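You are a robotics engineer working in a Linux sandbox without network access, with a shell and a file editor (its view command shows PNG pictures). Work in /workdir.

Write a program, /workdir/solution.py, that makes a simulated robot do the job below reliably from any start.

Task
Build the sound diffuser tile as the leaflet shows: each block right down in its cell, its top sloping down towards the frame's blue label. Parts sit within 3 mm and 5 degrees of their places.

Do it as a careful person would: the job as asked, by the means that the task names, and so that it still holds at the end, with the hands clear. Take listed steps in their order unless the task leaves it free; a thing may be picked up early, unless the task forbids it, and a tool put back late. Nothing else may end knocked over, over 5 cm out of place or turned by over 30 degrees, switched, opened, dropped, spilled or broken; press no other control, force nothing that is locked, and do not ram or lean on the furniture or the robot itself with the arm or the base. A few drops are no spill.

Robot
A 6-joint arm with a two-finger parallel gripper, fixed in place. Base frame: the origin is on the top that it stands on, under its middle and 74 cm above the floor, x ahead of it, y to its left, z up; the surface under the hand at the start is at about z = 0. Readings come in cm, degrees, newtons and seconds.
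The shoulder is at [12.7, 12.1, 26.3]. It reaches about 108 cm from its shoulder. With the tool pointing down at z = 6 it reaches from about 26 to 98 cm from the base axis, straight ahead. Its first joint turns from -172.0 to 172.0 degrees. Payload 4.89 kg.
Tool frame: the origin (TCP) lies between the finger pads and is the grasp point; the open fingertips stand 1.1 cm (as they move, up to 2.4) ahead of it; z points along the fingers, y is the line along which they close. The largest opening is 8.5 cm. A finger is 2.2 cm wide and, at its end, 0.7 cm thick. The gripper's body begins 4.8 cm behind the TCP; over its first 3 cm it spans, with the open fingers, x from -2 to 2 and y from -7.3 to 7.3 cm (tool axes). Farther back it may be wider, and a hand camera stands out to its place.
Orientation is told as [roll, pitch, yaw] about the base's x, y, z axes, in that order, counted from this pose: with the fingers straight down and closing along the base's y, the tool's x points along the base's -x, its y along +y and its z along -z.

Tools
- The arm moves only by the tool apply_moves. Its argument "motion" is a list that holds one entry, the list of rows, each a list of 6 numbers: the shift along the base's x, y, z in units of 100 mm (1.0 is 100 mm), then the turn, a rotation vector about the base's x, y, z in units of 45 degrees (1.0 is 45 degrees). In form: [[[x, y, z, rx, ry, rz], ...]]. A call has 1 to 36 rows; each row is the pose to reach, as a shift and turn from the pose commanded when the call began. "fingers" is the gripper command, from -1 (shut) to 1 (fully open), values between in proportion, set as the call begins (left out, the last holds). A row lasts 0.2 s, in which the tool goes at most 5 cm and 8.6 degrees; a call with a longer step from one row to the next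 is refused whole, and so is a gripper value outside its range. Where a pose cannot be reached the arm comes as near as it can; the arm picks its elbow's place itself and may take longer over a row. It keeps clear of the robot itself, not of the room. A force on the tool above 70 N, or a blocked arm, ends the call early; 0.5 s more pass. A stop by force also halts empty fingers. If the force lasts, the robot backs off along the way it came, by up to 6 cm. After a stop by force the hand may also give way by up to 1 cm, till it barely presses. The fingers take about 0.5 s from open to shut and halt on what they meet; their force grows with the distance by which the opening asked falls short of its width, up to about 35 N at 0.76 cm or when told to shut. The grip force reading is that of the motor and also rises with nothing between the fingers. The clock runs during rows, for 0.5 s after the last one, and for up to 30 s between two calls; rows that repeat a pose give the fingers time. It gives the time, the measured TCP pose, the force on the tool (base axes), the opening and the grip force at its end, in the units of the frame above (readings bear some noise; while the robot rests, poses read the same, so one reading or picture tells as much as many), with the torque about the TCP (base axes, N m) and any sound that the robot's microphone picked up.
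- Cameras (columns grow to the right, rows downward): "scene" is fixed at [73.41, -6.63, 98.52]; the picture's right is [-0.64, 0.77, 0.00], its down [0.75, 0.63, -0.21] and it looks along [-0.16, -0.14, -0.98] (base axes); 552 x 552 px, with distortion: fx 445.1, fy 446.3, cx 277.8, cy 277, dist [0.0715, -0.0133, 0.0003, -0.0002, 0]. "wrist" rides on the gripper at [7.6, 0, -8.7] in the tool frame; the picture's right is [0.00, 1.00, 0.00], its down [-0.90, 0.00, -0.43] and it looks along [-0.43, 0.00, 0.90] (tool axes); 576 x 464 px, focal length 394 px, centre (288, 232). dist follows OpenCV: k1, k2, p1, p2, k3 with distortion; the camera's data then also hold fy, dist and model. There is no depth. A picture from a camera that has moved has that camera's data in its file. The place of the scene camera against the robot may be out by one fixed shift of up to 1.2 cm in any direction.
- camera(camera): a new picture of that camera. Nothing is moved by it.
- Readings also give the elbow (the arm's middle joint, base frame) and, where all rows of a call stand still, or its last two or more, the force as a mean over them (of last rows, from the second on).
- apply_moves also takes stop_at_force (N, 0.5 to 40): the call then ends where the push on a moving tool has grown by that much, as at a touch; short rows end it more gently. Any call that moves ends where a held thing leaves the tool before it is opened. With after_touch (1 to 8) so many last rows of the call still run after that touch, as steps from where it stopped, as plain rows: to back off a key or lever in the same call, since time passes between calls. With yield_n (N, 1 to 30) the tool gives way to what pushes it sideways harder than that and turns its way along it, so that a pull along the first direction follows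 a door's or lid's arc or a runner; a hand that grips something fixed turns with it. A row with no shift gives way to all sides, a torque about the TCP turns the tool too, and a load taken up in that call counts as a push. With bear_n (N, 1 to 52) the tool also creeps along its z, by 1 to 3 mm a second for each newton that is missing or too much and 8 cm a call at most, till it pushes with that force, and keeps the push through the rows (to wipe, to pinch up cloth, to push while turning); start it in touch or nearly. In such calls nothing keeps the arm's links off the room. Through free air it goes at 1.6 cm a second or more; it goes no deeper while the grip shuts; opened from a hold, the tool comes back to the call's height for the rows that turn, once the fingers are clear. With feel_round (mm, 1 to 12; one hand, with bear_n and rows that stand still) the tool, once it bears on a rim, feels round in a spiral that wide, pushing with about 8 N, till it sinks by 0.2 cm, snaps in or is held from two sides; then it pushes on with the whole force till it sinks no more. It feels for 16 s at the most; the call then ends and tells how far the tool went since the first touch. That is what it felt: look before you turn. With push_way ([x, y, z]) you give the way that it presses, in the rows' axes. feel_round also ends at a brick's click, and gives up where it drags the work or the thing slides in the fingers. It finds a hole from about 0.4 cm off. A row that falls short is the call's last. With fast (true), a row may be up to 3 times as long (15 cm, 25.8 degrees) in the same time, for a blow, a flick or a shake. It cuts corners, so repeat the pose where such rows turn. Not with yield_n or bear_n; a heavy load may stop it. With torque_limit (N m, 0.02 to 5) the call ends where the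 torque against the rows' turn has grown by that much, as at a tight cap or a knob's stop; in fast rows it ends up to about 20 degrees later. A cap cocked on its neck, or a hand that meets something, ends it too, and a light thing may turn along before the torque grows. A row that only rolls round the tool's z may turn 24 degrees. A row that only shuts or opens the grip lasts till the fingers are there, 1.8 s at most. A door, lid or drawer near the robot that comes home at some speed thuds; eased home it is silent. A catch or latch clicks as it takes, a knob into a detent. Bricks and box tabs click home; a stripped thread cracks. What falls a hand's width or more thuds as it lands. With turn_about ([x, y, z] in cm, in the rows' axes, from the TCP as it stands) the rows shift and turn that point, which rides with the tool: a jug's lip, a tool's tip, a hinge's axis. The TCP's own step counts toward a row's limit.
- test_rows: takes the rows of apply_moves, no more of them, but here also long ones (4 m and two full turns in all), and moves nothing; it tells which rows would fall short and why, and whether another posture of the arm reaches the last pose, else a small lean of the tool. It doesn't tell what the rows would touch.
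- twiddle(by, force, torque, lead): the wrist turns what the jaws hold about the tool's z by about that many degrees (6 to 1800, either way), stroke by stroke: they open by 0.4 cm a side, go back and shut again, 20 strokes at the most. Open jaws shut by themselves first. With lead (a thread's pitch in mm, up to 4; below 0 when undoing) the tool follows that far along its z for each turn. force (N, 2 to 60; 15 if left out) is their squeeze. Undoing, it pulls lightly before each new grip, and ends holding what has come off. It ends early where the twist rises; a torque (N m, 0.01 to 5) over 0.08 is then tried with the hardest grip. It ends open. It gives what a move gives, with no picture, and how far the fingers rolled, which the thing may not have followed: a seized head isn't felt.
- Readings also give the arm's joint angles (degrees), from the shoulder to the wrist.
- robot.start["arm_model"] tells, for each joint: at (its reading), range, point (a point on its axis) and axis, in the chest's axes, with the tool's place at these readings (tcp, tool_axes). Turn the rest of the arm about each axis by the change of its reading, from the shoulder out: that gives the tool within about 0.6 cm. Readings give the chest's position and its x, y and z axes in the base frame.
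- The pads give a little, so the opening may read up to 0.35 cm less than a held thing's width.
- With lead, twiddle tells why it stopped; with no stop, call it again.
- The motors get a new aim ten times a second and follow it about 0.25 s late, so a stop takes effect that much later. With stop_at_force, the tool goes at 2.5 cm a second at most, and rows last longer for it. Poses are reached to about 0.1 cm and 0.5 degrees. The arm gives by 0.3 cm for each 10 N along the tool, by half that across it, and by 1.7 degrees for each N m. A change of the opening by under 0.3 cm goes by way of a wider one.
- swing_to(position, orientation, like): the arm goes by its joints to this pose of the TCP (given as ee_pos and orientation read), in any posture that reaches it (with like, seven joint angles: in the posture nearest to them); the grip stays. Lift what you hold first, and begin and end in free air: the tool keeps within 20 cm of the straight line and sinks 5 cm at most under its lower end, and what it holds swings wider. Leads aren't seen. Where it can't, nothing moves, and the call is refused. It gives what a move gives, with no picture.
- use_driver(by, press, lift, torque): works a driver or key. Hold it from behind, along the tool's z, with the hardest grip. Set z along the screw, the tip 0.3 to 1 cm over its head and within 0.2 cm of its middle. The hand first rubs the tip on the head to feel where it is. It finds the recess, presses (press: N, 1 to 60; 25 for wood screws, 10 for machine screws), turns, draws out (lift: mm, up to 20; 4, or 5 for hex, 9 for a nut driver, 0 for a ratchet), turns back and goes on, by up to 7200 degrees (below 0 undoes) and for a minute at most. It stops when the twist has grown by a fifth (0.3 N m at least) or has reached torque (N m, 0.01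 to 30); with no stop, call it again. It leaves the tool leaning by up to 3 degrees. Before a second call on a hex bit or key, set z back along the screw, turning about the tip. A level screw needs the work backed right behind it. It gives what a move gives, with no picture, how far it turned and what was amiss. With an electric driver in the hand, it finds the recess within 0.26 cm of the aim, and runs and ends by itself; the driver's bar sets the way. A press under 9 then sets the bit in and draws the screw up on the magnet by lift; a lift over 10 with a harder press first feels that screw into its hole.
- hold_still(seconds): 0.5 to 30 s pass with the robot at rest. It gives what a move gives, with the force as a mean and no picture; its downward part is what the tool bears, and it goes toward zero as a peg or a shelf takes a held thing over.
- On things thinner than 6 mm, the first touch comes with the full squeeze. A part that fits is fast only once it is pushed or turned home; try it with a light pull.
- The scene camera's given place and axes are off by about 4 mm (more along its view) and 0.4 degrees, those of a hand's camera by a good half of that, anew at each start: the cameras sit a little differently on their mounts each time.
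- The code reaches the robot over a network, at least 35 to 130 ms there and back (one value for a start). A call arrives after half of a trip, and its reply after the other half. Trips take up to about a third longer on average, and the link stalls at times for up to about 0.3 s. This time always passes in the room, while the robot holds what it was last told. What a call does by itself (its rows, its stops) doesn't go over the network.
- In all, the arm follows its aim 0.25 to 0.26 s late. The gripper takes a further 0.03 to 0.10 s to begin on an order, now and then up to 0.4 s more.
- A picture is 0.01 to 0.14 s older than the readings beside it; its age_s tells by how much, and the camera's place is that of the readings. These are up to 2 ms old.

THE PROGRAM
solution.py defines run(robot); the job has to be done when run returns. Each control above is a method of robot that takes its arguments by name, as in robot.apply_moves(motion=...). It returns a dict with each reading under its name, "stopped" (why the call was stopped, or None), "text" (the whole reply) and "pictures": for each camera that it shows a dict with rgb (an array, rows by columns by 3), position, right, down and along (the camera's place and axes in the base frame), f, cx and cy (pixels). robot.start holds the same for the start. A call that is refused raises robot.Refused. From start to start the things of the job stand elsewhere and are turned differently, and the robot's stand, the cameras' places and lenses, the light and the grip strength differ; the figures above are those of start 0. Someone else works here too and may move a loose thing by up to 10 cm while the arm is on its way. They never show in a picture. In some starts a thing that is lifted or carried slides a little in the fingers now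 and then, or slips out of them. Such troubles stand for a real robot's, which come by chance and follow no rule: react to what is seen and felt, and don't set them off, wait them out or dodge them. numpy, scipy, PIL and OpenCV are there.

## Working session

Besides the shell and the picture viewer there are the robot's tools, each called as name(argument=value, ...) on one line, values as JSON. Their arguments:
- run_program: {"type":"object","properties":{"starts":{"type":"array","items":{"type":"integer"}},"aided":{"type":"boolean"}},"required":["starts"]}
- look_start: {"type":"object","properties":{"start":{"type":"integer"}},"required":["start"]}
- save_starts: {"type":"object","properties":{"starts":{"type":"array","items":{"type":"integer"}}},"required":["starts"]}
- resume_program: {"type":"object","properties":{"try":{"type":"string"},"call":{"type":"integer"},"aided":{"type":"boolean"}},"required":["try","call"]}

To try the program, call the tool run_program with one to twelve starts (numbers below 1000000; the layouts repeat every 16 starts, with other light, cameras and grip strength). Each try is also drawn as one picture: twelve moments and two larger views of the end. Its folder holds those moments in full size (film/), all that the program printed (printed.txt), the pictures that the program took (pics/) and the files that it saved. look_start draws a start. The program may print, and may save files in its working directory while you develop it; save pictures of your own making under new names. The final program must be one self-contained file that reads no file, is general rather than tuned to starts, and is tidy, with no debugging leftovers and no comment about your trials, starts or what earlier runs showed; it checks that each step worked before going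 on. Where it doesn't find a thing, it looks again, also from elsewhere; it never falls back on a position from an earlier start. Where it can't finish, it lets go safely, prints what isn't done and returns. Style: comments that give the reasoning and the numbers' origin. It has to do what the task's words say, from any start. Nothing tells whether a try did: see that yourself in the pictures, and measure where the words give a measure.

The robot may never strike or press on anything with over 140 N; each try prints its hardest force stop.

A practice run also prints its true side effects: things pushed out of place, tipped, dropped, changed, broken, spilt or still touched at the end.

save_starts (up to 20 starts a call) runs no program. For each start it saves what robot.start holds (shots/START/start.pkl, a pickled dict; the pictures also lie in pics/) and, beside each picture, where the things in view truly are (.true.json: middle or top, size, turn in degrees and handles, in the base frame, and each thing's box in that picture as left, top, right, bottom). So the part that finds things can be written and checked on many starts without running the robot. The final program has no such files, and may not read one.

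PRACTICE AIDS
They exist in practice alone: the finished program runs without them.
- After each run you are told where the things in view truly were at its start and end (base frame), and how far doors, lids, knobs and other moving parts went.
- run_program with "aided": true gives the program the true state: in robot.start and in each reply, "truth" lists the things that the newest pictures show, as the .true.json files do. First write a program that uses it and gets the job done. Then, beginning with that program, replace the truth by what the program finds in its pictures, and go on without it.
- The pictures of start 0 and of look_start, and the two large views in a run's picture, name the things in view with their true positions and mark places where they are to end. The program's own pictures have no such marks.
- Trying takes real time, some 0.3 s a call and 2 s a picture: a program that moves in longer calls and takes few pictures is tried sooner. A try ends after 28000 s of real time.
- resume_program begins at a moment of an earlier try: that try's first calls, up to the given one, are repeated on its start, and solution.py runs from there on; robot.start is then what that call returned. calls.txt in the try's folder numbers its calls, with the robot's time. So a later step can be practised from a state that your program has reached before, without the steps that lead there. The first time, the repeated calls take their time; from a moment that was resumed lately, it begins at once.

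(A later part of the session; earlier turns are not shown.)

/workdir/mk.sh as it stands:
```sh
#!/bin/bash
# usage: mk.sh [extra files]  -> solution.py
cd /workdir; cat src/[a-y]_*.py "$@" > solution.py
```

```bash
cd /workdir && cat src/e_plan.py
```

```text
# ---------------------------------------------------------------------------------------------
# Planning.

SAFE_HEIGHT = 14.0  # above a block wherever it may have been put, and the bench's other things
HOVER = 8.0  # how far short of a grip the hand stops to look; the whole block is then in view
MOST_TILT = 65  # of the fingers from the vertical; beyond it the wrist comes down among the things
WIDE_PLAY, NARROW_PLAY = 1.0, 0.5  # between each open finger and the block

ACROSS_SIDES, ACROSS_CORNERS = 4.5, 6.3  # widths of a grip on a block
WALL_OPENING = 3.0  # straddles the frame's wall and leaves the inner finger room in its cell
# What speaks against a grip, in the units of the planner's costs: 1.5 is as bad as a degree of tilt.
SHALLOW, HALFWAY, BY_FOOT, BY_EDGE, ON_SLOPE, ON_CORNERS = 5, 12, 15, 25, 20, 100

Grip = namedtuple("Grip", "pose width cost play", defaults=(0, WIDE_PLAY))  # the tool's pose in the block's axes
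Move = namedtuple("Move", "block grip goal cell")  # without a cell, the goal is a place on the bench


def room(tools, points, solids):
    """The least distance that the arm and these points of the hand keep from the solids and the bench."""
    tools = np.reshape(tools, (-1, 4, 4))
    if not reachable(tools).all():
        return -np.inf
    _, balls, radii = arm_shape(tools)
    least = 4.0  # more makes no difference
    for cloud, size in ((put(tools, points), 0), (balls, radii)):
        from_post = np.linalg.norm(cloud[..., :2] - POST, axis=-1) - POST_RADIUS
        least = min(least, (np.minimum(cloud[..., 2], from_post) - size).min())
        low, high = cloud.min(1) - np.max(size) - least, cloud.max(1) + np.max(size) + least
        for solid in solids:
            near = ((low < solid.max(0)) & (high > solid.min(0))).all(1)
            if near.any():
                least = min(least, (distance_to(solid, cloud[near]) - size).min())
    return least


def way_out(tool, points, height, swings=(0, 4, 10)):
    """The pose above this one at which the points are that high. It is drawn in if the arm can't
    reach it, and swung aside if the arm would meet the post."""
    rise = max(0, height - put(tool, points)[:, 2].min())
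    inwards = unit((SHOULDER - tool[:3, 3]) * (1, 1, 0))
    options = [varied(pose(rise * UP + inset * inwards) @ tool, np.r_[0, 0, 0, swing * UP], pose(SHOULDER))
               for inset in (0, 3, 7, 15) for swing in swings]
    margin = min(0.3, room(tool, points, []) - 0.3)
    return next((option for option in options if room(straight(tool, option), points, []) > margin), options[0])


def route(start, goal, points, solids):
    """A clear path that goes up, across and down, or None. The lower the better, as a block may slip
    out. It keeps nearly as much room as its ends have, up to 0.9 cm."""
    margin = min(1.2, room(start, points, solids), room(goal, points, solids)) - 0.3
    for height, swings in itertools.product(SAFE_HEIGHT + np.array([1, 4, 9, 16, 25]), ((0, 4, 10), (10, 20))):
        first, last = way_out(start, points, height, swings), way_out(goal, points, height, swings)
        if reachable(np.array([first, last])).all():
            up, across, down = straight(start, first), by_joints(first, last), straight(last, goal)
            if (put(across, points)[..., 2].min() > SAFE_HEIGHT and room(across, points, solids) > max(margin, 0.5)
                    and room([*up, *down], points, solids) > margin):
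                return np.concatenate([up, across, down])
    return None


def viewpoints(target, distance, side, now, points, solids):
    """Clear tool poses from which the hand camera sees the target. Best are those from the given side
    and distance, and among them those that need little turning and leaning."""
    yaw, lean, farther = lattice(np.arange(0, 360, 15), (-30, -15, 0, 12, 24), (1, 1.3)).T
    tools = flat_pose(0, 0, yaw) @ pose(turn=np.outer(lean, (0, 1, 0))) @ TOOL_DOWN
    cameras = tools @ CAMERA_ON_TOOL
    rays = cameras[:, :3, :3] @ unit(np.array([0, -0.12, 1]))  # the fingers hide the picture's lower part
    eyes = target - distance * farther[:, None] * rays
    tools = pose(eyes - cameras[:, :3, 3]) @ tools
    turning = abs(arm_shape(tools)[0] - arm_shape(now[None])[0]).max(1)
    cost = np.degrees(np.arccos((-rays @ unit(side)).clip(-1, 1))) + 0.03 * turning + 0.15 * abs(lean) + 40 * farther
    for k in sorted(np.flatnonzero(reachable(tools, 4)), key=cost.__getitem__):
        if (put(tools[k], points)[:, 2].min() > max(SAFE_HEIGHT, distance / 2) and room(tools[k], points, solids) > 3
                and not any(hides(solid, np.array([target - 5 * rays[k]]), eyes[k], 0) for solid in solids)):
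            yield tools[k]


@lru_cache
def grips(kind):
    """Ways to hold a block. Best are the two sides beside the slope, which are equally high. A grip
    across the corners is the last resort for a block that is hard to get at."""
    height, found = HEIGHT[kind], []
    # A point on the block's axis, how far the fingertips reach beyond it, the tilts for it and a cost.
    holds = ((height - 1.6, 1.0, (0, 180), 0),
             (height - 0.75, 1.0, (0, 180), SHALLOW),  # ends above a neighbour that is one size shorter
             (height / 2, 1.0, (0, 180), HALFWAY),
             (0.8, 1.0, (90, 180), BY_FOOT),  # for a block that is upside down
             (height / 2, -0.8, (60, 120), BY_EDGE))  # above the frame's rim, for a block that lies against it
    for around, tilt, hold in itertools.product(range(0, 360, 45), range(-165, 181, 15), holds):
        level, reach, (least, most), cost = hold
        extra = {90: 0, 0: ON_SLOPE}.get(around % 180, ON_CORNERS)
        width, most = (ACROSS_CORNERS, min(most, 60)) if extra == ON_CORNERS else (ACROSS_SIDES, most)
        # A shallow grip would leave too little of the slope's low side between the pads.
        if least <= abs(tilt) <= most and not (extra and cost == SHALLOW):
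            at = pose(level * UP, around * UP) @ pose(turn=(0, tilt, 0)) @ TOOL_DOWN
            grip = Grip(at @ pose((0, 0, reach - fingertip(width))), width, cost + extra)
            if distance_to(block_shape(kind), put(grip.pose, hand_points(width + 2 * NARROW_PLAY))).min() > 0.3:
                found.append(grip)
    return found


def plain_grips(kind):
    """The two shallow grips from straight above, which suit every cell."""
    return [grip for grip in grips(kind) if grip.cost == SHALLOW and tilt_of(grip.pose) < 1]


def tilt_of(tool):
    """How far the tool's z is from pointing straight down."""
    return np.degrees(np.arccos(np.clip(-tool[2, 2], -1, 1)))


def backed_off(tool, distance):
    return tool @ pose(np.multiply.outer(distance, -UP))


def has_room(where, grip, play, solids, margin):
    """Whether the hand can come to a block at that pose, and leave with it or without it. For each
    millimetre of the margin, the joints keep a degree to spare."""
    tool = where @ grip.pose
    empty, loaded = backed_off(tool, np.linspace(0, HOVER, 5)), raised(tool, np.linspace(0, 4, 3))
    return (tilt_of(tool) < MOST_TILT and reachable(np.concatenate([empty, loaded]), 10 * min(margin, 0.25)).all()
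            and room(loaded, hand_points(grip.width), solids) > min(margin, 0.25)
            and room(empty, hand_points(grip.width + 2 * play), solids) > margin)


class Bench:
    """What the robot knows of its surroundings, and what it can do there."""

    def __init__(self):
        self.leaflet = self.frame = None
        self.plan, self.placed = {}, {}  # the kind of block for each cell, and in each cell
        self.loose, self.clutter, self.views = [], [], []
        self.caprice = 0  # random cost, so that a way that has failed isn't taken again and again

    @property
    def furniture(self):
        return [PLATE, *put(self.leaflet, [RISER_SHAPE, SHEET_SHAPE, WALL_SHAPE, *NEIGHBOUR_SHAPES])]

    def blocks(self, *without):
        """All blocks but these loose ones and the ones in these cells."""
        seated = [Block(kind, self.frame @ cell_pose(cell))
                  for cell, kind in self.placed.items() if cell not in without]
        return seated + [block for block in self.loose if block not in without]

    def solids(self, *without):
        frame = [] if self.frame is None else [put(self.frame, FRAME_SHAPE)]
        return self.furniture + frame + [block.solid for block in self.blocks(*without)]

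    def open_cells(self):
        """The cells still to be filled, in the leaflet's order."""
        return [cell for kind in HEIGHT for cell in self.plan if self.plan[cell] == kind and cell not in self.placed]

    @property
    def due(self):
        return self.plan[self.open_cells()[0]]

    def remove(self, block):
        self.loose.remove(block)
        for view in self.views:
            view.blank(block.solid)

    def block_fit(self, kind, views, near, without=None):
        """The leaflet shows all the blocks' colours, so its pixels are left out."""
        lookalikes = [block.solid for block in self.blocks(without) if block.kind == kind]
        return BlockFit(kind, views, near, self.solids(without), lookalikes + [put(self.leaflet, SHEET_SHAPE)])

    def is_seated(self, cell, views):
        """Whether the views show the cell's block right down and sloping the right way. A block
        that is counted as placed stays so where taller ones hide it."""
        seat, kind = self.frame @ cell_pose(cell), self.plan[cell]
        middle = Block(kind, seat).middle
        fit = self.block_fit(kind, views, middle, cell)
        # The cell holds it to within a millimetre sideways, but it may stand proud or jam askew.
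        upright = fit.best_of(quarter_turns(seat), np.array([0.05, 0.05, 0.3, 2, 2, 1]), seat)
        where, quality = fit.or_leaning(upright, middle)
        note("seat", cell, quality, upright[1], fit.fill(seat), (inverse(seat) @ where)[:3, 3], angle_between(where, seat))
        in_place = gap_between(where, seat) < 0.3 and angle_between(where, seat) < 5  # as the task has it
        return (quality > POOR_FIT and in_place) or (cell in self.placed and fit.fill(seat)[1] < 0.6)

    def find_blocks(self):
        """Finds the loose blocks and the clutter in the survey's views. Gives the kinds still missing."""
        self.loose = []
        wanted = [self.plan[cell] for cell in self.open_cells()]
        area = bench_top(self.views, self.leaflet)
        # White comes last, as other things look like it. Fallen blocks are sought, and poor fits
        # taken, only if some are missing.
        for fallen, kind in itertools.product((False, True), ("red", "teal", "yellow", "white")):
            if kind not in wanted:
                continue
            heights = np.arange(SIDE / 2, 12, 1.5) if fallen else [HEIGHT[kind] / 2]
            points = np.concatenate([area + height * UP for height in heights])
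            on_tile = distance_to(put(self.frame, FRAME_SHAPE), points * (1, 1, 0)) < 1
            vacant = np.all([distance_to(solid, points) > 1 for solid in self.solids()], 0)
            points = points[vacant & (on_tile | (points[:, 2] < 6))]  # no block's middle is higher on the bench
            known = [put(self.leaflet, SHEET_SHAPE)] + [block.solid for block in self.blocks()]
            found = []
            for spot in colour_spots(kind, self.views, points, known):
                if all(distance_to(block.solid, spot) > 0.5 for block in self.loose):
                    fit = self.block_fit(kind, self.views, spot)
                    where, quality = fit.any_pose(spot) if fallen else fit.resting(spot, [0])
                    note("   cand", kind, fallen, Block(kind, where).middle, where[2, 2], quality, fit.fill(where))
                    if quality > (FAIR_FIT if fallen else LIKELY_FIT):
                        found.append((quality, Block(kind, where, self.views)))
                        self.loose.append(found[-1][1])
            for _, block in sorted(found, key=lambda result: -result[0]):
                if kind in wanted:
                    wanted.remove(kind)
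                else:
                    self.loose.remove(block)
        self.clutter = find_clutter(self.views, area, self.solids())
        return wanted

    def free_spots(self, block):
        """Places on bare wood, within easy reach and with room all round for the open hand (6.5 cm).
        Those near the block and the frame come first."""
        spots = put(self.leaflet, lattice(np.arange(-45, 46, 3), np.arange(-48, -11, 3), [0]))
        reach = np.linalg.norm(spots[:, :2] - SHOULDER[:2], axis=1)
        gaps = np.min([distance_to(solid, spots + UP) for solid in self.solids(block)], 0)
        patches = (spots[:, None] + lattice(*[np.arange(-6, 7, 2)] * 2, [0])).reshape(-1, 3)
        wood = seen = 0
        for view in self.views:
            visible = in_sight(view, patches, self.solids(), 0.5)
            wood = wood + visible * sample(view.colour["wood"], view.project(patches))
            seen = seen + visible * sample(view.open, view.project(patches))
        bare = (wood > 0.6 * np.maximum(seen, 1)).reshape(len(spots), -1).mean(1) > 0.95
        way = np.linalg.norm(spots - block.middle, axis=1) + np.linalg.norm(spots - self.frame[:3, 3], axis=1)
        cost = way - 4 * gaps.clip(0, 10) + self.caprice * RANDOM.random(len(spots))
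        return [spots[k] for k in np.argsort(cost) if bare[k] and gaps[k] > 6.5 and 38 < reach[k] < 82]

    def ways_to_take(self, block, tight=False, without=()):
        """The grips that can be had on a block where it is, best first. From above the camera sees
        the block's lit top. A tight grip ignores the clutter, whose boxes are coarse."""
        def cost(grip):
            tool = block.pose @ grip.pose
            tilts = 1.5 * tilt_of(tool) + 0.4 * tilt_of(tool @ CAMERA_ON_TOOL)
            return grip.cost + tilts + self.caprice * RANDOM.random()

        clutter, play, margin = ([], NARROW_PLAY, 0.15) if tight else (self.clutter, WIDE_PLAY, 0.5)
        solids = self.solids(block, *without) + clutter
        return (grip._replace(play=play) for grip in sorted(grips(block.kind), key=cost)
                if has_room(block.pose, grip, play, solids, margin))

    def fits_cell(self, kind, grip, goal, solids, margin=0.25):
        """Whether a block that is held so can be lowered into its cell. The push has to be nearly along
        the fingers, or the block would swing between the pads."""
        shaft = put(raised(goal, np.array([2.0, 5.0, 8.0])), skin(block_shape(kind), 1.2))
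        return (grip.width == ACROSS_SIDES and tilt_of(goal @ grip.pose) < 32
                and min(distance_to(solid, shaft).min() for solid in solids) > margin
                and has_room(goal, grip, NARROW_PLAY, solids, margin))

    def move_to_cell(self, block, ways, margin=0.25):
        for grip in ways:
            for cell in self.open_cells():
                goal = self.frame @ cell_pose(cell)
                if self.plan[cell] == block.kind and self.fits_cell(block.kind, grip, goal, self.solids(block), margin):
                    return Move(block, grip, goal, cell)
        return None

    def move_aside(self, block, ways, keep_clear=()):
        """A move that stands the block up at a free spot, where it can be gripped anew from straight
        above. Failing that, a fallen block is laid on a side, so that the next move can stand it up."""
        solids, ways = self.solids(block) + self.clutter + list(keep_clear), list(ways)
        spots = [spot for spot in self.free_spots(block)
                 if all(distance_to(solid, spot + UP) > 6.5 for solid in keep_clear)]
        upright, _, *sides = resting_poses(block.kind)
        for rest in [upright] + sides * bool(block.pose[2, 2] < 0.9):
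            if rest is upright:
                enough, next_grips = all, plain_grips(block.kind)
            else:
                enough, next_grips = any, [grip for grip in grips(block.kind) if grip.cost in (0, ON_SLOPE)
                                           and max(tilt_of(grip.pose), tilt_of(rest @ grip.pose)) < 50]
            fitting = [grip for grip in ways if tilt_of(rest @ grip.pose) < MOST_TILT]
            for grip, spot in itertools.product(fitting[:12], spots[:10]):
                goals = flat_pose(spot[0], spot[1], np.arange(0, 360, 20.0)) @ rest
                turning = abs(arm_shape(goals @ grip.pose)[0] - arm_shape((block.pose @ grip.pose)[None])[0]).sum(1)
                for goal in goals[np.argsort(turning)]:
                    if has_room(goal, grip, WIDE_PLAY, solids, 0.5) and enough(
                            has_room(goal, next_grip, WIDE_PLAY, solids, 0.7) for next_grip in next_grips):
                        return Move(block, grip, goal, None)
        return None

    def useful_moves(self):
        """Best first: clear the tile of whatever has fallen on it; set in a block of the kind that is
        due; bring one to where it can be gripped for that; clear away its neighbours. None where a
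        move isn't possible."""
        due = sorted((block for block in self.loose if block.kind == self.due),
                     key=lambda block: gap_between(block.pose, self.frame) + self.caprice * RANDOM.random())
        on_tile = [block for block in self.loose
                   if distance_to(put(self.frame, FRAME_SHAPE), skin(block.solid, 1.0) * (1, 1, 0)).min() < -0.5]
        for block, tight in itertools.product(on_tile, (False, True)):
            yield self.move_aside(block, self.ways_to_take(block, tight))
        for tight, choose, block in itertools.product((False, True), (self.move_to_cell, self.move_aside), due):
            yield choose(block, self.ways_to_take(block, tight))
        for block in on_tile + due:
            for grip in itertools.islice(self.ways_to_take(block, True, self.loose), 6):
                for other, tight in itertools.product(self.loose, (False, True)):
                    if other is not block and not has_room(block.pose, grip, grip.play, [other.solid], 0.15):
                        yield self.move_aside(other, self.ways_to_take(other, tight), [block.solid, other.solid])

    def next_move(self):
        move = next(filter(None, self.useful_moves()), None)
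        if not move:
            raise Setback(f"no {self.due} block can be gripped")
        return move

    def frame_has_room(self, frame):
        """Whether every open cell could be filled from straight above with the frame at that pose."""
        return all(any(self.fits_cell(self.plan[cell], grip, frame @ cell_pose(cell), self.furniture)
                       for grip in plain_grips(self.plan[cell]))
                   for cell in self.open_cells())

    def better_frame_pose(self):
        """The nearest pose of the frame that has room, with 0.4 cm to spare towards the leaflet. It is
        turned by no more than 16 degrees, about half of what the task allows."""
        changes = lattice((0, -2, 2), np.arange(-12, 0, 0.5), [0], [0], [0], (0, -8, 8, -16, 16))
        cost = np.linalg.norm(changes[:, :2], axis=1) + 0.04 * abs(changes[:, 5])
        pivot = flat_pose(*self.frame[:2, 3], yaw_of(self.leaflet))
        for change in changes[np.argsort(cost)]:
            if self.frame_has_room(varied(self.frame, change, pivot)):
                goal = varied(self.frame, change - (0, 0.4, 0, 0, 0, 0), pivot)
                if self.frame_has_room(goal):
                    return goal
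        raise Setback("there is no room for the hand over the frame")

    def wall_grip(self, goal):
        """A tool pose in the frame's axes that pinches its outer wall at an empty cell, as far
        ahead in the way of the pull as may be."""
        solids = self.furniture + [block.solid for block in self.blocks()]
        options = []
        for (row, column), flip in itertools.product(CELLS, (0, 180)):
            x, y = cell_pose((row, column))[:2, 3]
            if (row, column) not in self.placed:
                if row in (0, ROWS - 1):
                    options.append(flat_pose(x, np.sign(y) * (FRAME_Y - WALL / 2), flip))
                if column in (0, COLUMNS - 1):
                    options.append(flat_pose(np.sign(x) * (FRAME_X - WALL / 2), y, 90 + flip))
        pull = (inverse(self.frame) @ goal)[:3, 3]
        for option in sorted(options, key=lambda option: -unit(option[:3, 3]) @ pull):
            grip = raised(option @ TOOL_DOWN, FLOOR + 0.45 + fingertip(WALL))  # the tips stay off the cell's floor
            tools = np.concatenate([raised(frame @ grip, np.linspace(0, HOVER, 5)) for frame in (self.frame, goal)])
            if reachable(tools, 2.5).all() and room(tools, hand_points(WALL_OPENING), solids) > 0.6:
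                return grip
        raise Setback("the frame can't be gripped")
```

```bash
cd /workdir && cat src/f_job.py
```

```text
# ---------------------------------------------------------------------------------------------
# The job.

# Forces at which a move ends. The readings' noise is about 1 N, and so is a block's weight.
TOUCH, BUMP, SNAG = 5, 10, 20
PUSH = 12  # seats a block, and is well under what its grip holds by friction
SEATED = 0.25  # a block that stands prouder than this is not right down; the task allows 0.3


class Job:
    """The steps of the work. Each raises a Setback if it sees or feels that it hasn't worked."""

    def __init__(self, robot):
        self.arm, self.bench = Arm(robot), Bench()
        self.held = None  # the block in the fingers, with its pose in the tool's axes
        self.width = 0  # of the grip on it
        self.taken_from = None
        self.sure = False  # whether the bench is known to be as it was last seen

    # Moving and looking.

    def hand(self):
        """Points on the hand and on what it holds, in the tool's axes."""
        points = hand_points(round(self.arm.opening, 1))
        return np.vstack([points, skin(self.held.solid, 1.5)]) if self.held else points

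    def lowest(self, tools):
        return put(tools, self.hand())[..., 2].min(-1)

    def travel(self, *goals):
        """Goes to the first of the goals to which there is a clear way. Down among the things it
        goes by feel, as someone may have moved one."""
        for goal in goals:
            path = route(self.arm.aim, goal, self.hand(), self.bench.solids())
            if path is not None:
                high, low = np.split(path, [1 + np.flatnonzero(self.lowest(path) > SAFE_HEIGHT - 2)[-1]])
                if not self.arm.follow(high) or (len(low) and not self.arm.follow(low, stop_at_force=BUMP)):
                    raise Setback("the arm was stopped on its way")
                return
        raise Setback("there is no clear way")

    def look_at(self, target, distance, side):
        """A view of the hand camera; the side is told in the leaflet's axes."""
        arm, bench = self.arm, self.bench
        options = viewpoints(target, distance, bench.leaflet[:3, :3] @ side, arm.aim, self.hand(), bench.solids())
        self.travel(*itertools.islice(options, 16))
        return arm.look()

    def look_at_bench(self, along, wander=0):
        """A view of the bench in front of the leaflet, or to its side. From 52 cm a picture spans over
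        60 cm, the bench's whole depth. With wander, the place and the side are varied."""
        aim, side = RANDOM.uniform(-wander, wander, (2, 3)) * (1, 1, 0)
        return self.look_at(put(self.bench.leaflet, [(along, -19, 3) + 9 * aim])[0], 52, (0, -0.3, 1) + 0.5 * side)

    def look_at_tile(self):
        """Two views from nearly above, so that the tall blocks hide little of the short ones."""
        return [self.look_at(self.bench.frame[:3, 3] + 6 * UP, 30, (side, -0.1, 1)) for side in (0.25, -0.25)]

    def find_frame(self, views):
        """Where the frame roughly is, by its colours: three quarters of them have to agree, or fewer
        with each block that stands in it and hides some."""
        placed = self.bench.placed
        frame, agrees = find_marks(views, tile_marks(placed), (0, LABEL_WIDTH / 2 - FRAME_Y, RIM), "blue")
        return frame if agrees > 0.5 - 0.025 * len(placed) else None

    def fit_frame(self, views, hidden_by=(), reaches=(6, 4, 3, 2, 2), calibrate=False):
        """Where the frame exactly is, by its edges; at least half of them have to be met."""
        bench = self.bench
        solids = bench.furniture + [block.solid for block in bench.loose] + list(hidden_by)
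        spread = ON_BENCH * (0.5, 0.5, 0, 0, 0, 2)
        frame, support = fit_tile(views, bench.frame, bench.placed, solids, spread, reaches, calibrate)
        note("frame", support, (inverse(bench.frame) @ frame)[:2, 3], angle_between(frame, bench.frame))
        if support < 0.5:
            raise Setback("the frame is not where it was")
        bench.frame = frame

    def get_bearings(self):
        """Finds the leaflet in the scene camera's picture. The arm is drawn in and held higher than
        the leaflet, clear of whatever stands on the bench. If it isn't seen, the arm swings aside, and
        the hand camera looks as well."""
        arm, bench = self.arm, self.bench
        arm.go(way_out(arm.aim, self.hand(), 38), opening=FULL_OPENING)
        swing, views = arm_shape(arm.aim[None])[0][0, 0], []
        for aside in (0, 35, -35, 70, -70):
            lookout = tools_at(np.array([[np.clip(swing + aside, -95, 95), -24, 108, 84, 90, 0]]))[0]
            arm.follow(by_joints(arm.aim, lookout))
            views.append(arm.look("scene"))
            if aside:
                views.append(arm.look())
            bench.leaflet, agrees = find_leaflet(views)
            note("bearings", aside, agrees, bench.leaflet[:2, 3] if agrees else None)
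            if agrees > 0.55:
                return
        raise Setback("the leaflet can't be found")

    def seek_frame(self):
        """Looks for the frame with the hand camera, as the leaflet may hide its label from the other."""
        views = []
        for along in (0, 30, -30):
            views.append(self.look_at_bench(along, min(self.bench.caprice / 20, 1)))
            self.bench.frame = self.find_frame(views)
            if self.bench.frame is not None:
                return
        raise Setback("the frame can't be found")

    def calibrate(self):
        """Views of the frame from several sides and distances tell how the hand camera truly sits."""
        bench = self.bench
        sides = ((34, (-0.4, -0.2, 1)), (30, (0, -0.6, 1)), (30, (0.4, 0, 1)), (25, (0, 0.15, 1)))
        views = [self.look_at(bench.frame[:3, 3] + RIM * UP, distance, side) for distance, side in sides]
        bench.frame = self.find_frame(views)
        if bench.frame is None:
            raise Setback("the frame is not where it was")
        self.fit_frame(views, reaches=(10, 6, 4, 3, 2, 2), calibrate=True)
        if min(tile_agreement([view], bench.frame, {}) for view in views) < 0.3:
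            raise Setback("the frame was moved between two views")

    def read_leaflet(self):
        """Reads the map from where the whole sheet fills the picture; from other sides if it glares."""
        bench = self.bench
        for side in ((0, -0.9, 1), (-0.5, -1.2, 1), (0.5, -0.6, 1)):
            view = self.look_at(put(bench.leaflet, [on_sheet(5, 9)])[0], 42, side)
            leaflet, agrees = find_leaflet([view])
            plan = agrees > 0.55 and read_map(view, leaflet)
            note("leaflet", agrees, leaflet[:2, 3], yaw_of(leaflet), plan and "".join(plan.get(c, "-")[0] for c in CELLS))
            if plan:
                bench.leaflet, bench.plan = leaflet, plan
                return
        raise Setback("the leaflet can't be read")

    def align_scene(self, views):
        """Puts the scene camera's place right by the frame, which the hand camera has measured."""
        bench, rough = self.bench, self.find_frame(views)
        if rough is not None and gap_between(rough, bench.frame) < 3.5:  # its place is good to 2.5 cm
            views[0].camera.error[:3] += (bench.frame - rough)[:3, 3] @ views[0].given[:3, :3]
            fit_tile(views, bench.frame, bench.placed, bench.furniture, np.zeros(6), (3, 2, 2), calibrate=True)
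        note("cameras", self.arm.cameras["wrist"].error, views[0].camera.error)

    def survey(self):
        """Looks over the whole bench for the frame and the loose blocks; from other places too, if
        some are missing. The pictures overlap by half, so that each block is seen from two sides."""
        bench, close, far = self.bench, [], []
        for attempt in range(3):
            nearer_end = np.copysign(30 + 3 * attempt, (inverse(bench.leaflet) @ self.arm.aim)[0, 3])
            for along in (nearer_end, 0, -nearer_end):
                close.append(self.look_at_bench(along, min(attempt + bench.caprice / 20, 1)))
                if along:  # at either end, the arm hides another part of the scene camera's picture
                    far.append(self.arm.look("scene"))
            bench.views, bench.loose = close + far, []
            frame = self.find_frame(close)
            if frame is not None:
                bench.frame = frame
                self.fit_frame(close, reaches=(8, 6, 4, 3, 2, 2))
                self.align_scene(far)
                missing = bench.find_blocks()
                note("survey", missing, len(bench.clutter), [(b.kind[0], *b.middle.round(1), round(yaw_of(b.pose)), round(b.pose[2, 2], 2)) for b in bench.loose])
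                if not missing or (attempt and bench.due not in missing):
                    return
        if frame is None:
            raise Setback("the frame can't be found")

    def check_strays(self):
        """A block that slipped out over its cell may have dropped right in. The survey only tells that
        it is about there, so a close look decides."""
        bench = self.bench
        for block, cell in itertools.product(list(bench.loose), bench.open_cells()):
            seat = bench.frame @ cell_pose(cell)
            about_there = gap_between(block.pose, seat) < 1 and angle_between(block.pose, seat) < 15
            if block.kind == bench.plan[cell] and about_there:
                views = self.look_at_tile()
                bench.loose.remove(block)
                if bench.is_seated(cell, views):
                    bench.placed[cell] = block.kind
                else:
                    bench.loose.append(block)

    # Handling.

    def examine(self, block):
        """A close look at a block. False if it stands so differently that the grip must be planned
        anew. All views of it decide how it lies and slopes; the close one gives its exact place."""
        bench, view = self.bench, self.arm.look()
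        block.views.append(view)
        fit = bench.block_fit(block.kind, block.views, block.middle, block)
        # A shaded side can lose its colour and mislead the search, so the expected place gets its own trials.
        starts = [fit.any_pose(block.middle)[0], *quarter_turns(block.pose)]
        where, overall = fit.best_of(starts, freedom(block.kind, starts[0]), reaches=(8, 4, 3, 2, 2))
        fit = bench.block_fit(block.kind, [view], block.middle, block)
        where, quality = fit.polish(where, fit.middle(where), freedom(block.kind, where), (8, 4, 3, 2, 2))
        note("examine", block.kind, overall, quality, gap_between(where, block.pose), angle_between(where, block.pose), where[2, 2], where[2, 3])
        if min(overall, quality) < POOR_FIT:
            raise Setback(f"a {block.kind} block is not where it was")
        # Half of the fingers' play, and of what the pads square up as they shut.
        as_planned = gap_between(where, block.pose) < 0.5 and angle_between(where, block.pose) < 5
        block.pose = where
        return as_planned

    def take(self, block, grip):
        """Grips a block and lifts it clear of a cell's depth. It comes back empty-handed if the block
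        turns out to stand otherwise than planned."""
        arm, bench = self.arm, self.bench
        self.travel(backed_off(block.pose @ grip.pose, HOVER))
        if not self.examine(block):
            return
        tool = block.pose @ grip.pose
        arm.go(backed_off(tool, HOVER - 1), opening=grip.width + 2 * grip.play)
        if not arm.go(tool, 0.5, stop_at_force=TOUCH):
            raise Setback("the fingers met something")
        # Someone may have moved the block while the hand came down.
        fit = bench.block_fit(block.kind, [arm.look()], block.middle, block)
        spread = ON_BENCH * (0.3, 0.3, 0, 0, 0, 2)
        where, quality = fit.polish(block.pose, pose(block.middle), spread, (8, 4, 3, 2, 2))
        note("before closing", quality, gap_between(where, block.pose), (arm.tool - tool)[:3, 3])
        if quality < HIDDEN_FIT:
            raise Setback(f"a {block.kind} block is not where it was")
        arm.grip(0)
        if abs(arm.opening - grip.width) > 0.5:  # the pads give by up to 0.35 cm
            raise Setback("the grip failed")
        bench.remove(block)
        self.held, self.width, self.taken_from = Block(block.kind, inverse(arm.tool) @ where), grip.width, where
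        if not arm.go(raised(arm.aim, 3.5), 1.0):
            raise Setback("the block was lost in lifting it")

    @property
    def lost(self):
        """Whether the fingers have shut where a block should be."""
        return self.held is not None and abs(self.arm.opening - self.width) > 1.0

    def check_hold(self):
        """Measures how the block sits in the fingers. Gives the view."""
        view = self.arm.look()
        if self.lost:
            raise Setback("the block slipped out")
        where = view.tool @ self.held.pose
        found, quality = BlockFit(self.held.kind, [view], where[:3, 3], [], []).in_fingers(where, view.tool)
        note("hold", quality, (inverse(view.tool @ pose((0, 0, 1.2))) @ found @ inverse(where) @ view.tool @ pose((0, 0, 1.2)))[:3, 3], angle_between(found, where))
        if quality > HIDDEN_FIT:
            self.held.pose = inverse(view.tool) @ found
        elif self.sure:
            raise Setback("the block in the fingers can't be made out")
        return view

    def carried(self):
        """The held block, in the base frame."""
        return Block(self.held.kind, self.arm.tool @ self.held.pose)

    def current_grip(self):
        return Grip(inverse(self.held.pose), self.width)

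    def let_go(self, play):
        """Opens by no more than there is room for, and backs off along the fingers."""
        self.arm.grip(self.arm.opening + 2 * play)
        self.held = None
        self.arm.go(backed_off(self.arm.aim, HOVER), 1.5)

    def set_in(self, cell):
        """Lowers the held block into its cell and presses it home. The cell is only 1.6 mm wider than
        the block, and the arm is good to about 1 mm, so on the rim the hand feels round for the cell."""
        arm, bench, kind = self.arm, self.bench, self.held.kind
        neighbours = [other for at, other in bench.placed.items() if abs(np.subtract(at, cell)).max() < 2]
        above = max([RIM - FLOOR] + [HEIGHT[other] + RISE for other in neighbours]) + 1.5

        def seat(height=0.0):
            return raised(bench.frame @ cell_pose(cell) @ inverse(self.held.pose), height)

        def proud():
            return self.carried().pose[2, 3] - FLOOR

        def press(**feeling):
            if proud() < RIM - FLOOR + 0.3 and not self.lost:  # never on top of a neighbour
                arm.follow([arm.aim] * 9, bear_n=PUSH, push_way=[0, 0, -1], **feeling)
                note("  push", feeling, proud(), arm.force)

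        self.travel(seat(above))
        for _ in range(4):
            view = self.check_hold()
            self.fit_frame([view], [self.carried().solid])
            if not bench.fits_cell(kind, self.current_grip(), bench.frame @ cell_pose(cell), bench.solids(), 0):
                note('no fit', room(seat(), hand_points(5.5), bench.solids()), arm_shape(seat()[None])[0])
                return  # it has slid so that the hand has no room; another place is found for it
            # Slowly over the last stretch, as a stop by force comes a quarter of a second late.
            start, rim = seat(above - 0.5), seat(RIM - FLOOR + 0.4)
            arm.follow([*straight(arm.aim, start, 0.5), start, *straight(start, rim, 0.5),
                        *straight(rim, seat(-0.3), 0.25)], stop_at_force=TOUCH)
            note("  first", proud(), (inverse(bench.frame @ cell_pose(cell)) @ self.carried().pose)[:2, 3], arm.force)
            press()
            if proud() > SEATED:
                press(feel_round=4)
            note("in", cell, proud(), arm.force)
            if self.lost:
                raise Setback("the block slipped out")
            if proud() < 2 * SEATED:  # so deep in, the rest is the error of the hold; the camera will tell
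                self.let_go(NARROW_PLAY)
                view = arm.look()
                self.fit_frame([view], [put(bench.frame @ cell_pose(cell), block_shape(kind))])
                if not (bench.is_seated(cell, [view]) or bench.is_seated(cell, self.look_at_tile())):
                    raise Setback("the block doesn't sit right in its cell")
                bench.placed[cell] = kind
                return
            arm.go(raised(arm.aim, above - proud()), 1.0)
        raise Setback("the block doesn't go into its cell")

    def set_down(self, goal):
        """Lowers the held block till it touches the bench. Where it touches early, it has slid."""
        arm, kind = self.arm, self.held.kind
        self.travel(raised(goal @ inverse(self.held.pose), 4))
        for _ in range(3):
            self.check_hold()
            tool = goal @ inverse(self.held.pose)
            if room(tool, hand_points(self.width), []) < 0.1:
                return
            near = raised(tool, 0.8)
            arm.follow([*straight(arm.aim, near, 0.5), *straight(near, raised(tool, -0.5), 0.2)], stop_at_force=TOUCH)
            note("down", gap_between(self.carried().pose, goal), arm.force)
            if self.lost:
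                raise Setback("the block slipped out")
            if gap_between(self.carried().pose, goal) < 0.6:
                self.let_go(WIDE_PLAY)
                self.bench.loose.append(Block(kind, goal))
                self.examine(self.bench.loose[-1])
                return
            arm.go(raised(arm.aim, 3), 1.0)
        raise Setback("the block doesn't reach the bench")

    def pull_frame(self):
        """Draws the frame out from the leaflet's riser by its wall, just as far as the hand needs."""
        arm, bench = self.arm, self.bench
        goal = bench.better_frame_pose()
        swept = put(straight(bench.frame, goal, 1.0), FRAME_SHAPE)
        note("pull", gap_between(goal, bench.frame), angle_between(goal, bench.frame))
        for block in bench.loose:
            if min(distance_to(solid, skin(block.solid, 1.0)).min() for solid in swept) < 0.6:
                move = bench.move_aside(block, bench.ways_to_take(block), swept)
                if not move:
                    raise Setback("a block is in the frame's way")
                self.carry_out(move)
                return
        grip = bench.wall_grip(goal)
        self.travel(raised(bench.frame @ grip, HOVER))
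        self.fit_frame([arm.look()])
        arm.go(raised(bench.frame @ grip, HOVER - 1), opening=WALL_OPENING)
        if not arm.go(bench.frame @ grip, 0.5, stop_at_force=TOUCH):
            raise Setback("the fingers met something")
        self.fit_frame([arm.look()])
        arm.grip(0)
        pulled = abs(arm.opening - WALL) < 0.4 and arm.go(goal @ grip, 0.4, stop_at_force=SNAG)
        self.let_go(0.8)
        if not pulled:
            raise Setback("the frame didn't come along")
        bench.frame = goal
        self.fit_frame([arm.look()], reaches=(12, 8, 4, 3, 2, 2))

    def carry_out(self, move):
        if not self.held:
            self.take(move.block, move.grip)
        if self.held and move.cell:
            self.set_in(move.cell)
        elif self.held:
            self.set_down(move.goal)

    def place_held(self):
        """Finds a place for a block that is still in the hand. After a setback that is the bench,
        so that it isn't carried about while the robot looks round."""
        bench = self.bench
        self.check_hold()
        block, ways = self.carried(), [self.current_grip()]
        move = self.sure and block.kind == bench.due and bench.move_to_cell(block, ways, 0)
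        self.carry_out(move or bench.move_aside(block, ways) or Move(block, ways[0], self.taken_from, None))

    def inspect(self):
        """A last look at the whole tile, which also takes the hand clear of it."""
        bench, views = self.bench, self.look_at_tile()
        self.fit_frame(views)
        for cell in list(bench.placed):
            if not bench.is_seated(cell, views):
                del bench.placed[cell]
                raise Setback("a block no longer sits right in its cell")

    def step(self):
        """Does the next thing that is needed. True when the tile is built."""
        bench = self.bench
        if self.held:
            self.place_held()
        elif not bench.plan:
            self.get_bearings()
            self.seek_frame()
            self.calibrate()
            self.read_leaflet()
        elif not self.sure:
            self.survey()
            self.check_strays()
            self.sure = True
        elif not bench.open_cells():
            self.inspect()
            return True
        elif not bench.frame_has_room(bench.frame):
            self.pull_frame()
        else:
            self.carry_out(bench.next_move())
        return False

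    def back_away(self):
        """After a setback: frees the fingers unless they hold a block, and gets them up from the work."""
        arm = self.arm
        if self.held and not self.lost:
            arm.go(way_out(arm.aim, self.hand(), 4), 1.0)
            return
        self.held = None
        if self.lowest(arm.aim) < SAFE_HEIGHT:
            if arm.squeezing and arm.opening > 0.5:
                arm.grip(arm.opening + 2 * NARROW_PLAY)
            way = backed_off(arm.aim, np.arange(1, HOVER + 1))
            arm.follow([arm.aim, *way[reachable(way)]])
            arm.go(way_out(arm.aim, self.hand(), SAFE_HEIGHT))
        arm.grip(FULL_OPENING)

    def build(self):
        """Goes on as long as blocks keep getting into the tile. A block usually takes one step, and
        up to eight if it falls and has to be stood up again; 36 allow for that several times over."""
        bench, steps, most = self.bench, 0, 0
        while steps < 36:
            steps += 1
            try:
                if self.step():
                    return True
            except Setback as reason:
                print(f"Looking again: {reason}.")
                note("SETBACK", reason, self.arm.reply["stopped"], self.arm.tool[:3, 3])
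                self.sure = False
                bench.caprice += 0 if self.lost else 10  # a slip is chance, and no fault of the plan
                self.back_away()
            if len(bench.placed) > most:
                steps, most, bench.caprice = 0, len(bench.placed), 0
        return False

    def give_up(self):
        """Lowers a block that is still held till it touches, lets go and gets clear."""
        if self.held and not self.lost:
            self.arm.go(raised(self.arm.aim, -self.lowest(self.arm.aim)), 0.5, stop_at_force=TOUCH)
            self.let_go(NARROW_PLAY)
        self.back_away()


def run(robot):
    job = Job(robot)
    if job.build():
        print("The tile is built.")
        return
    job.give_up()
    bench = job.bench
    if not bench.plan:
        print("Not done: the leaflet wasn't read, so no block is set in.")
    for row, column in bench.open_cells():
        print(f"Not done: the {bench.plan[row, column]} block in row {row + 1}, column {column + 1} of the map.")
    if bench.plan and not bench.open_cells():
        print("Not done: the last check of the tile.")
```

```bash
cd /workdir && cat dbg.py && ./mk.sh dbg.py && python -c "import ast;ast.parse(open('solution.py').read())" && wc -l solution.py
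```

```text
import time as _t
np.set_printoptions(precision=2, suppress=True, linewidth=250, legacy='1.25')
_T0 = _t.time(); _ARM = []
def note(*a):
    with open('log.txt', 'a') as f:
        print(f"{_t.time()-_T0:.0f}s t={_ARM[-1].reply['time'] if _ARM else 0:.0f}", *[f"{x:.2f}" if isinstance(x, (float, np.floating)) else x for x in a], file=f)
_init = Arm.__init__
def _i(self, robot): _init(self, robot); _ARM.append(self)
Arm.__init__ = _i
_rd = Arm._read
def _r(self, reply): _rd(self, reply); self.reply = reply
Arm._read = _r
1764 solution.py
```

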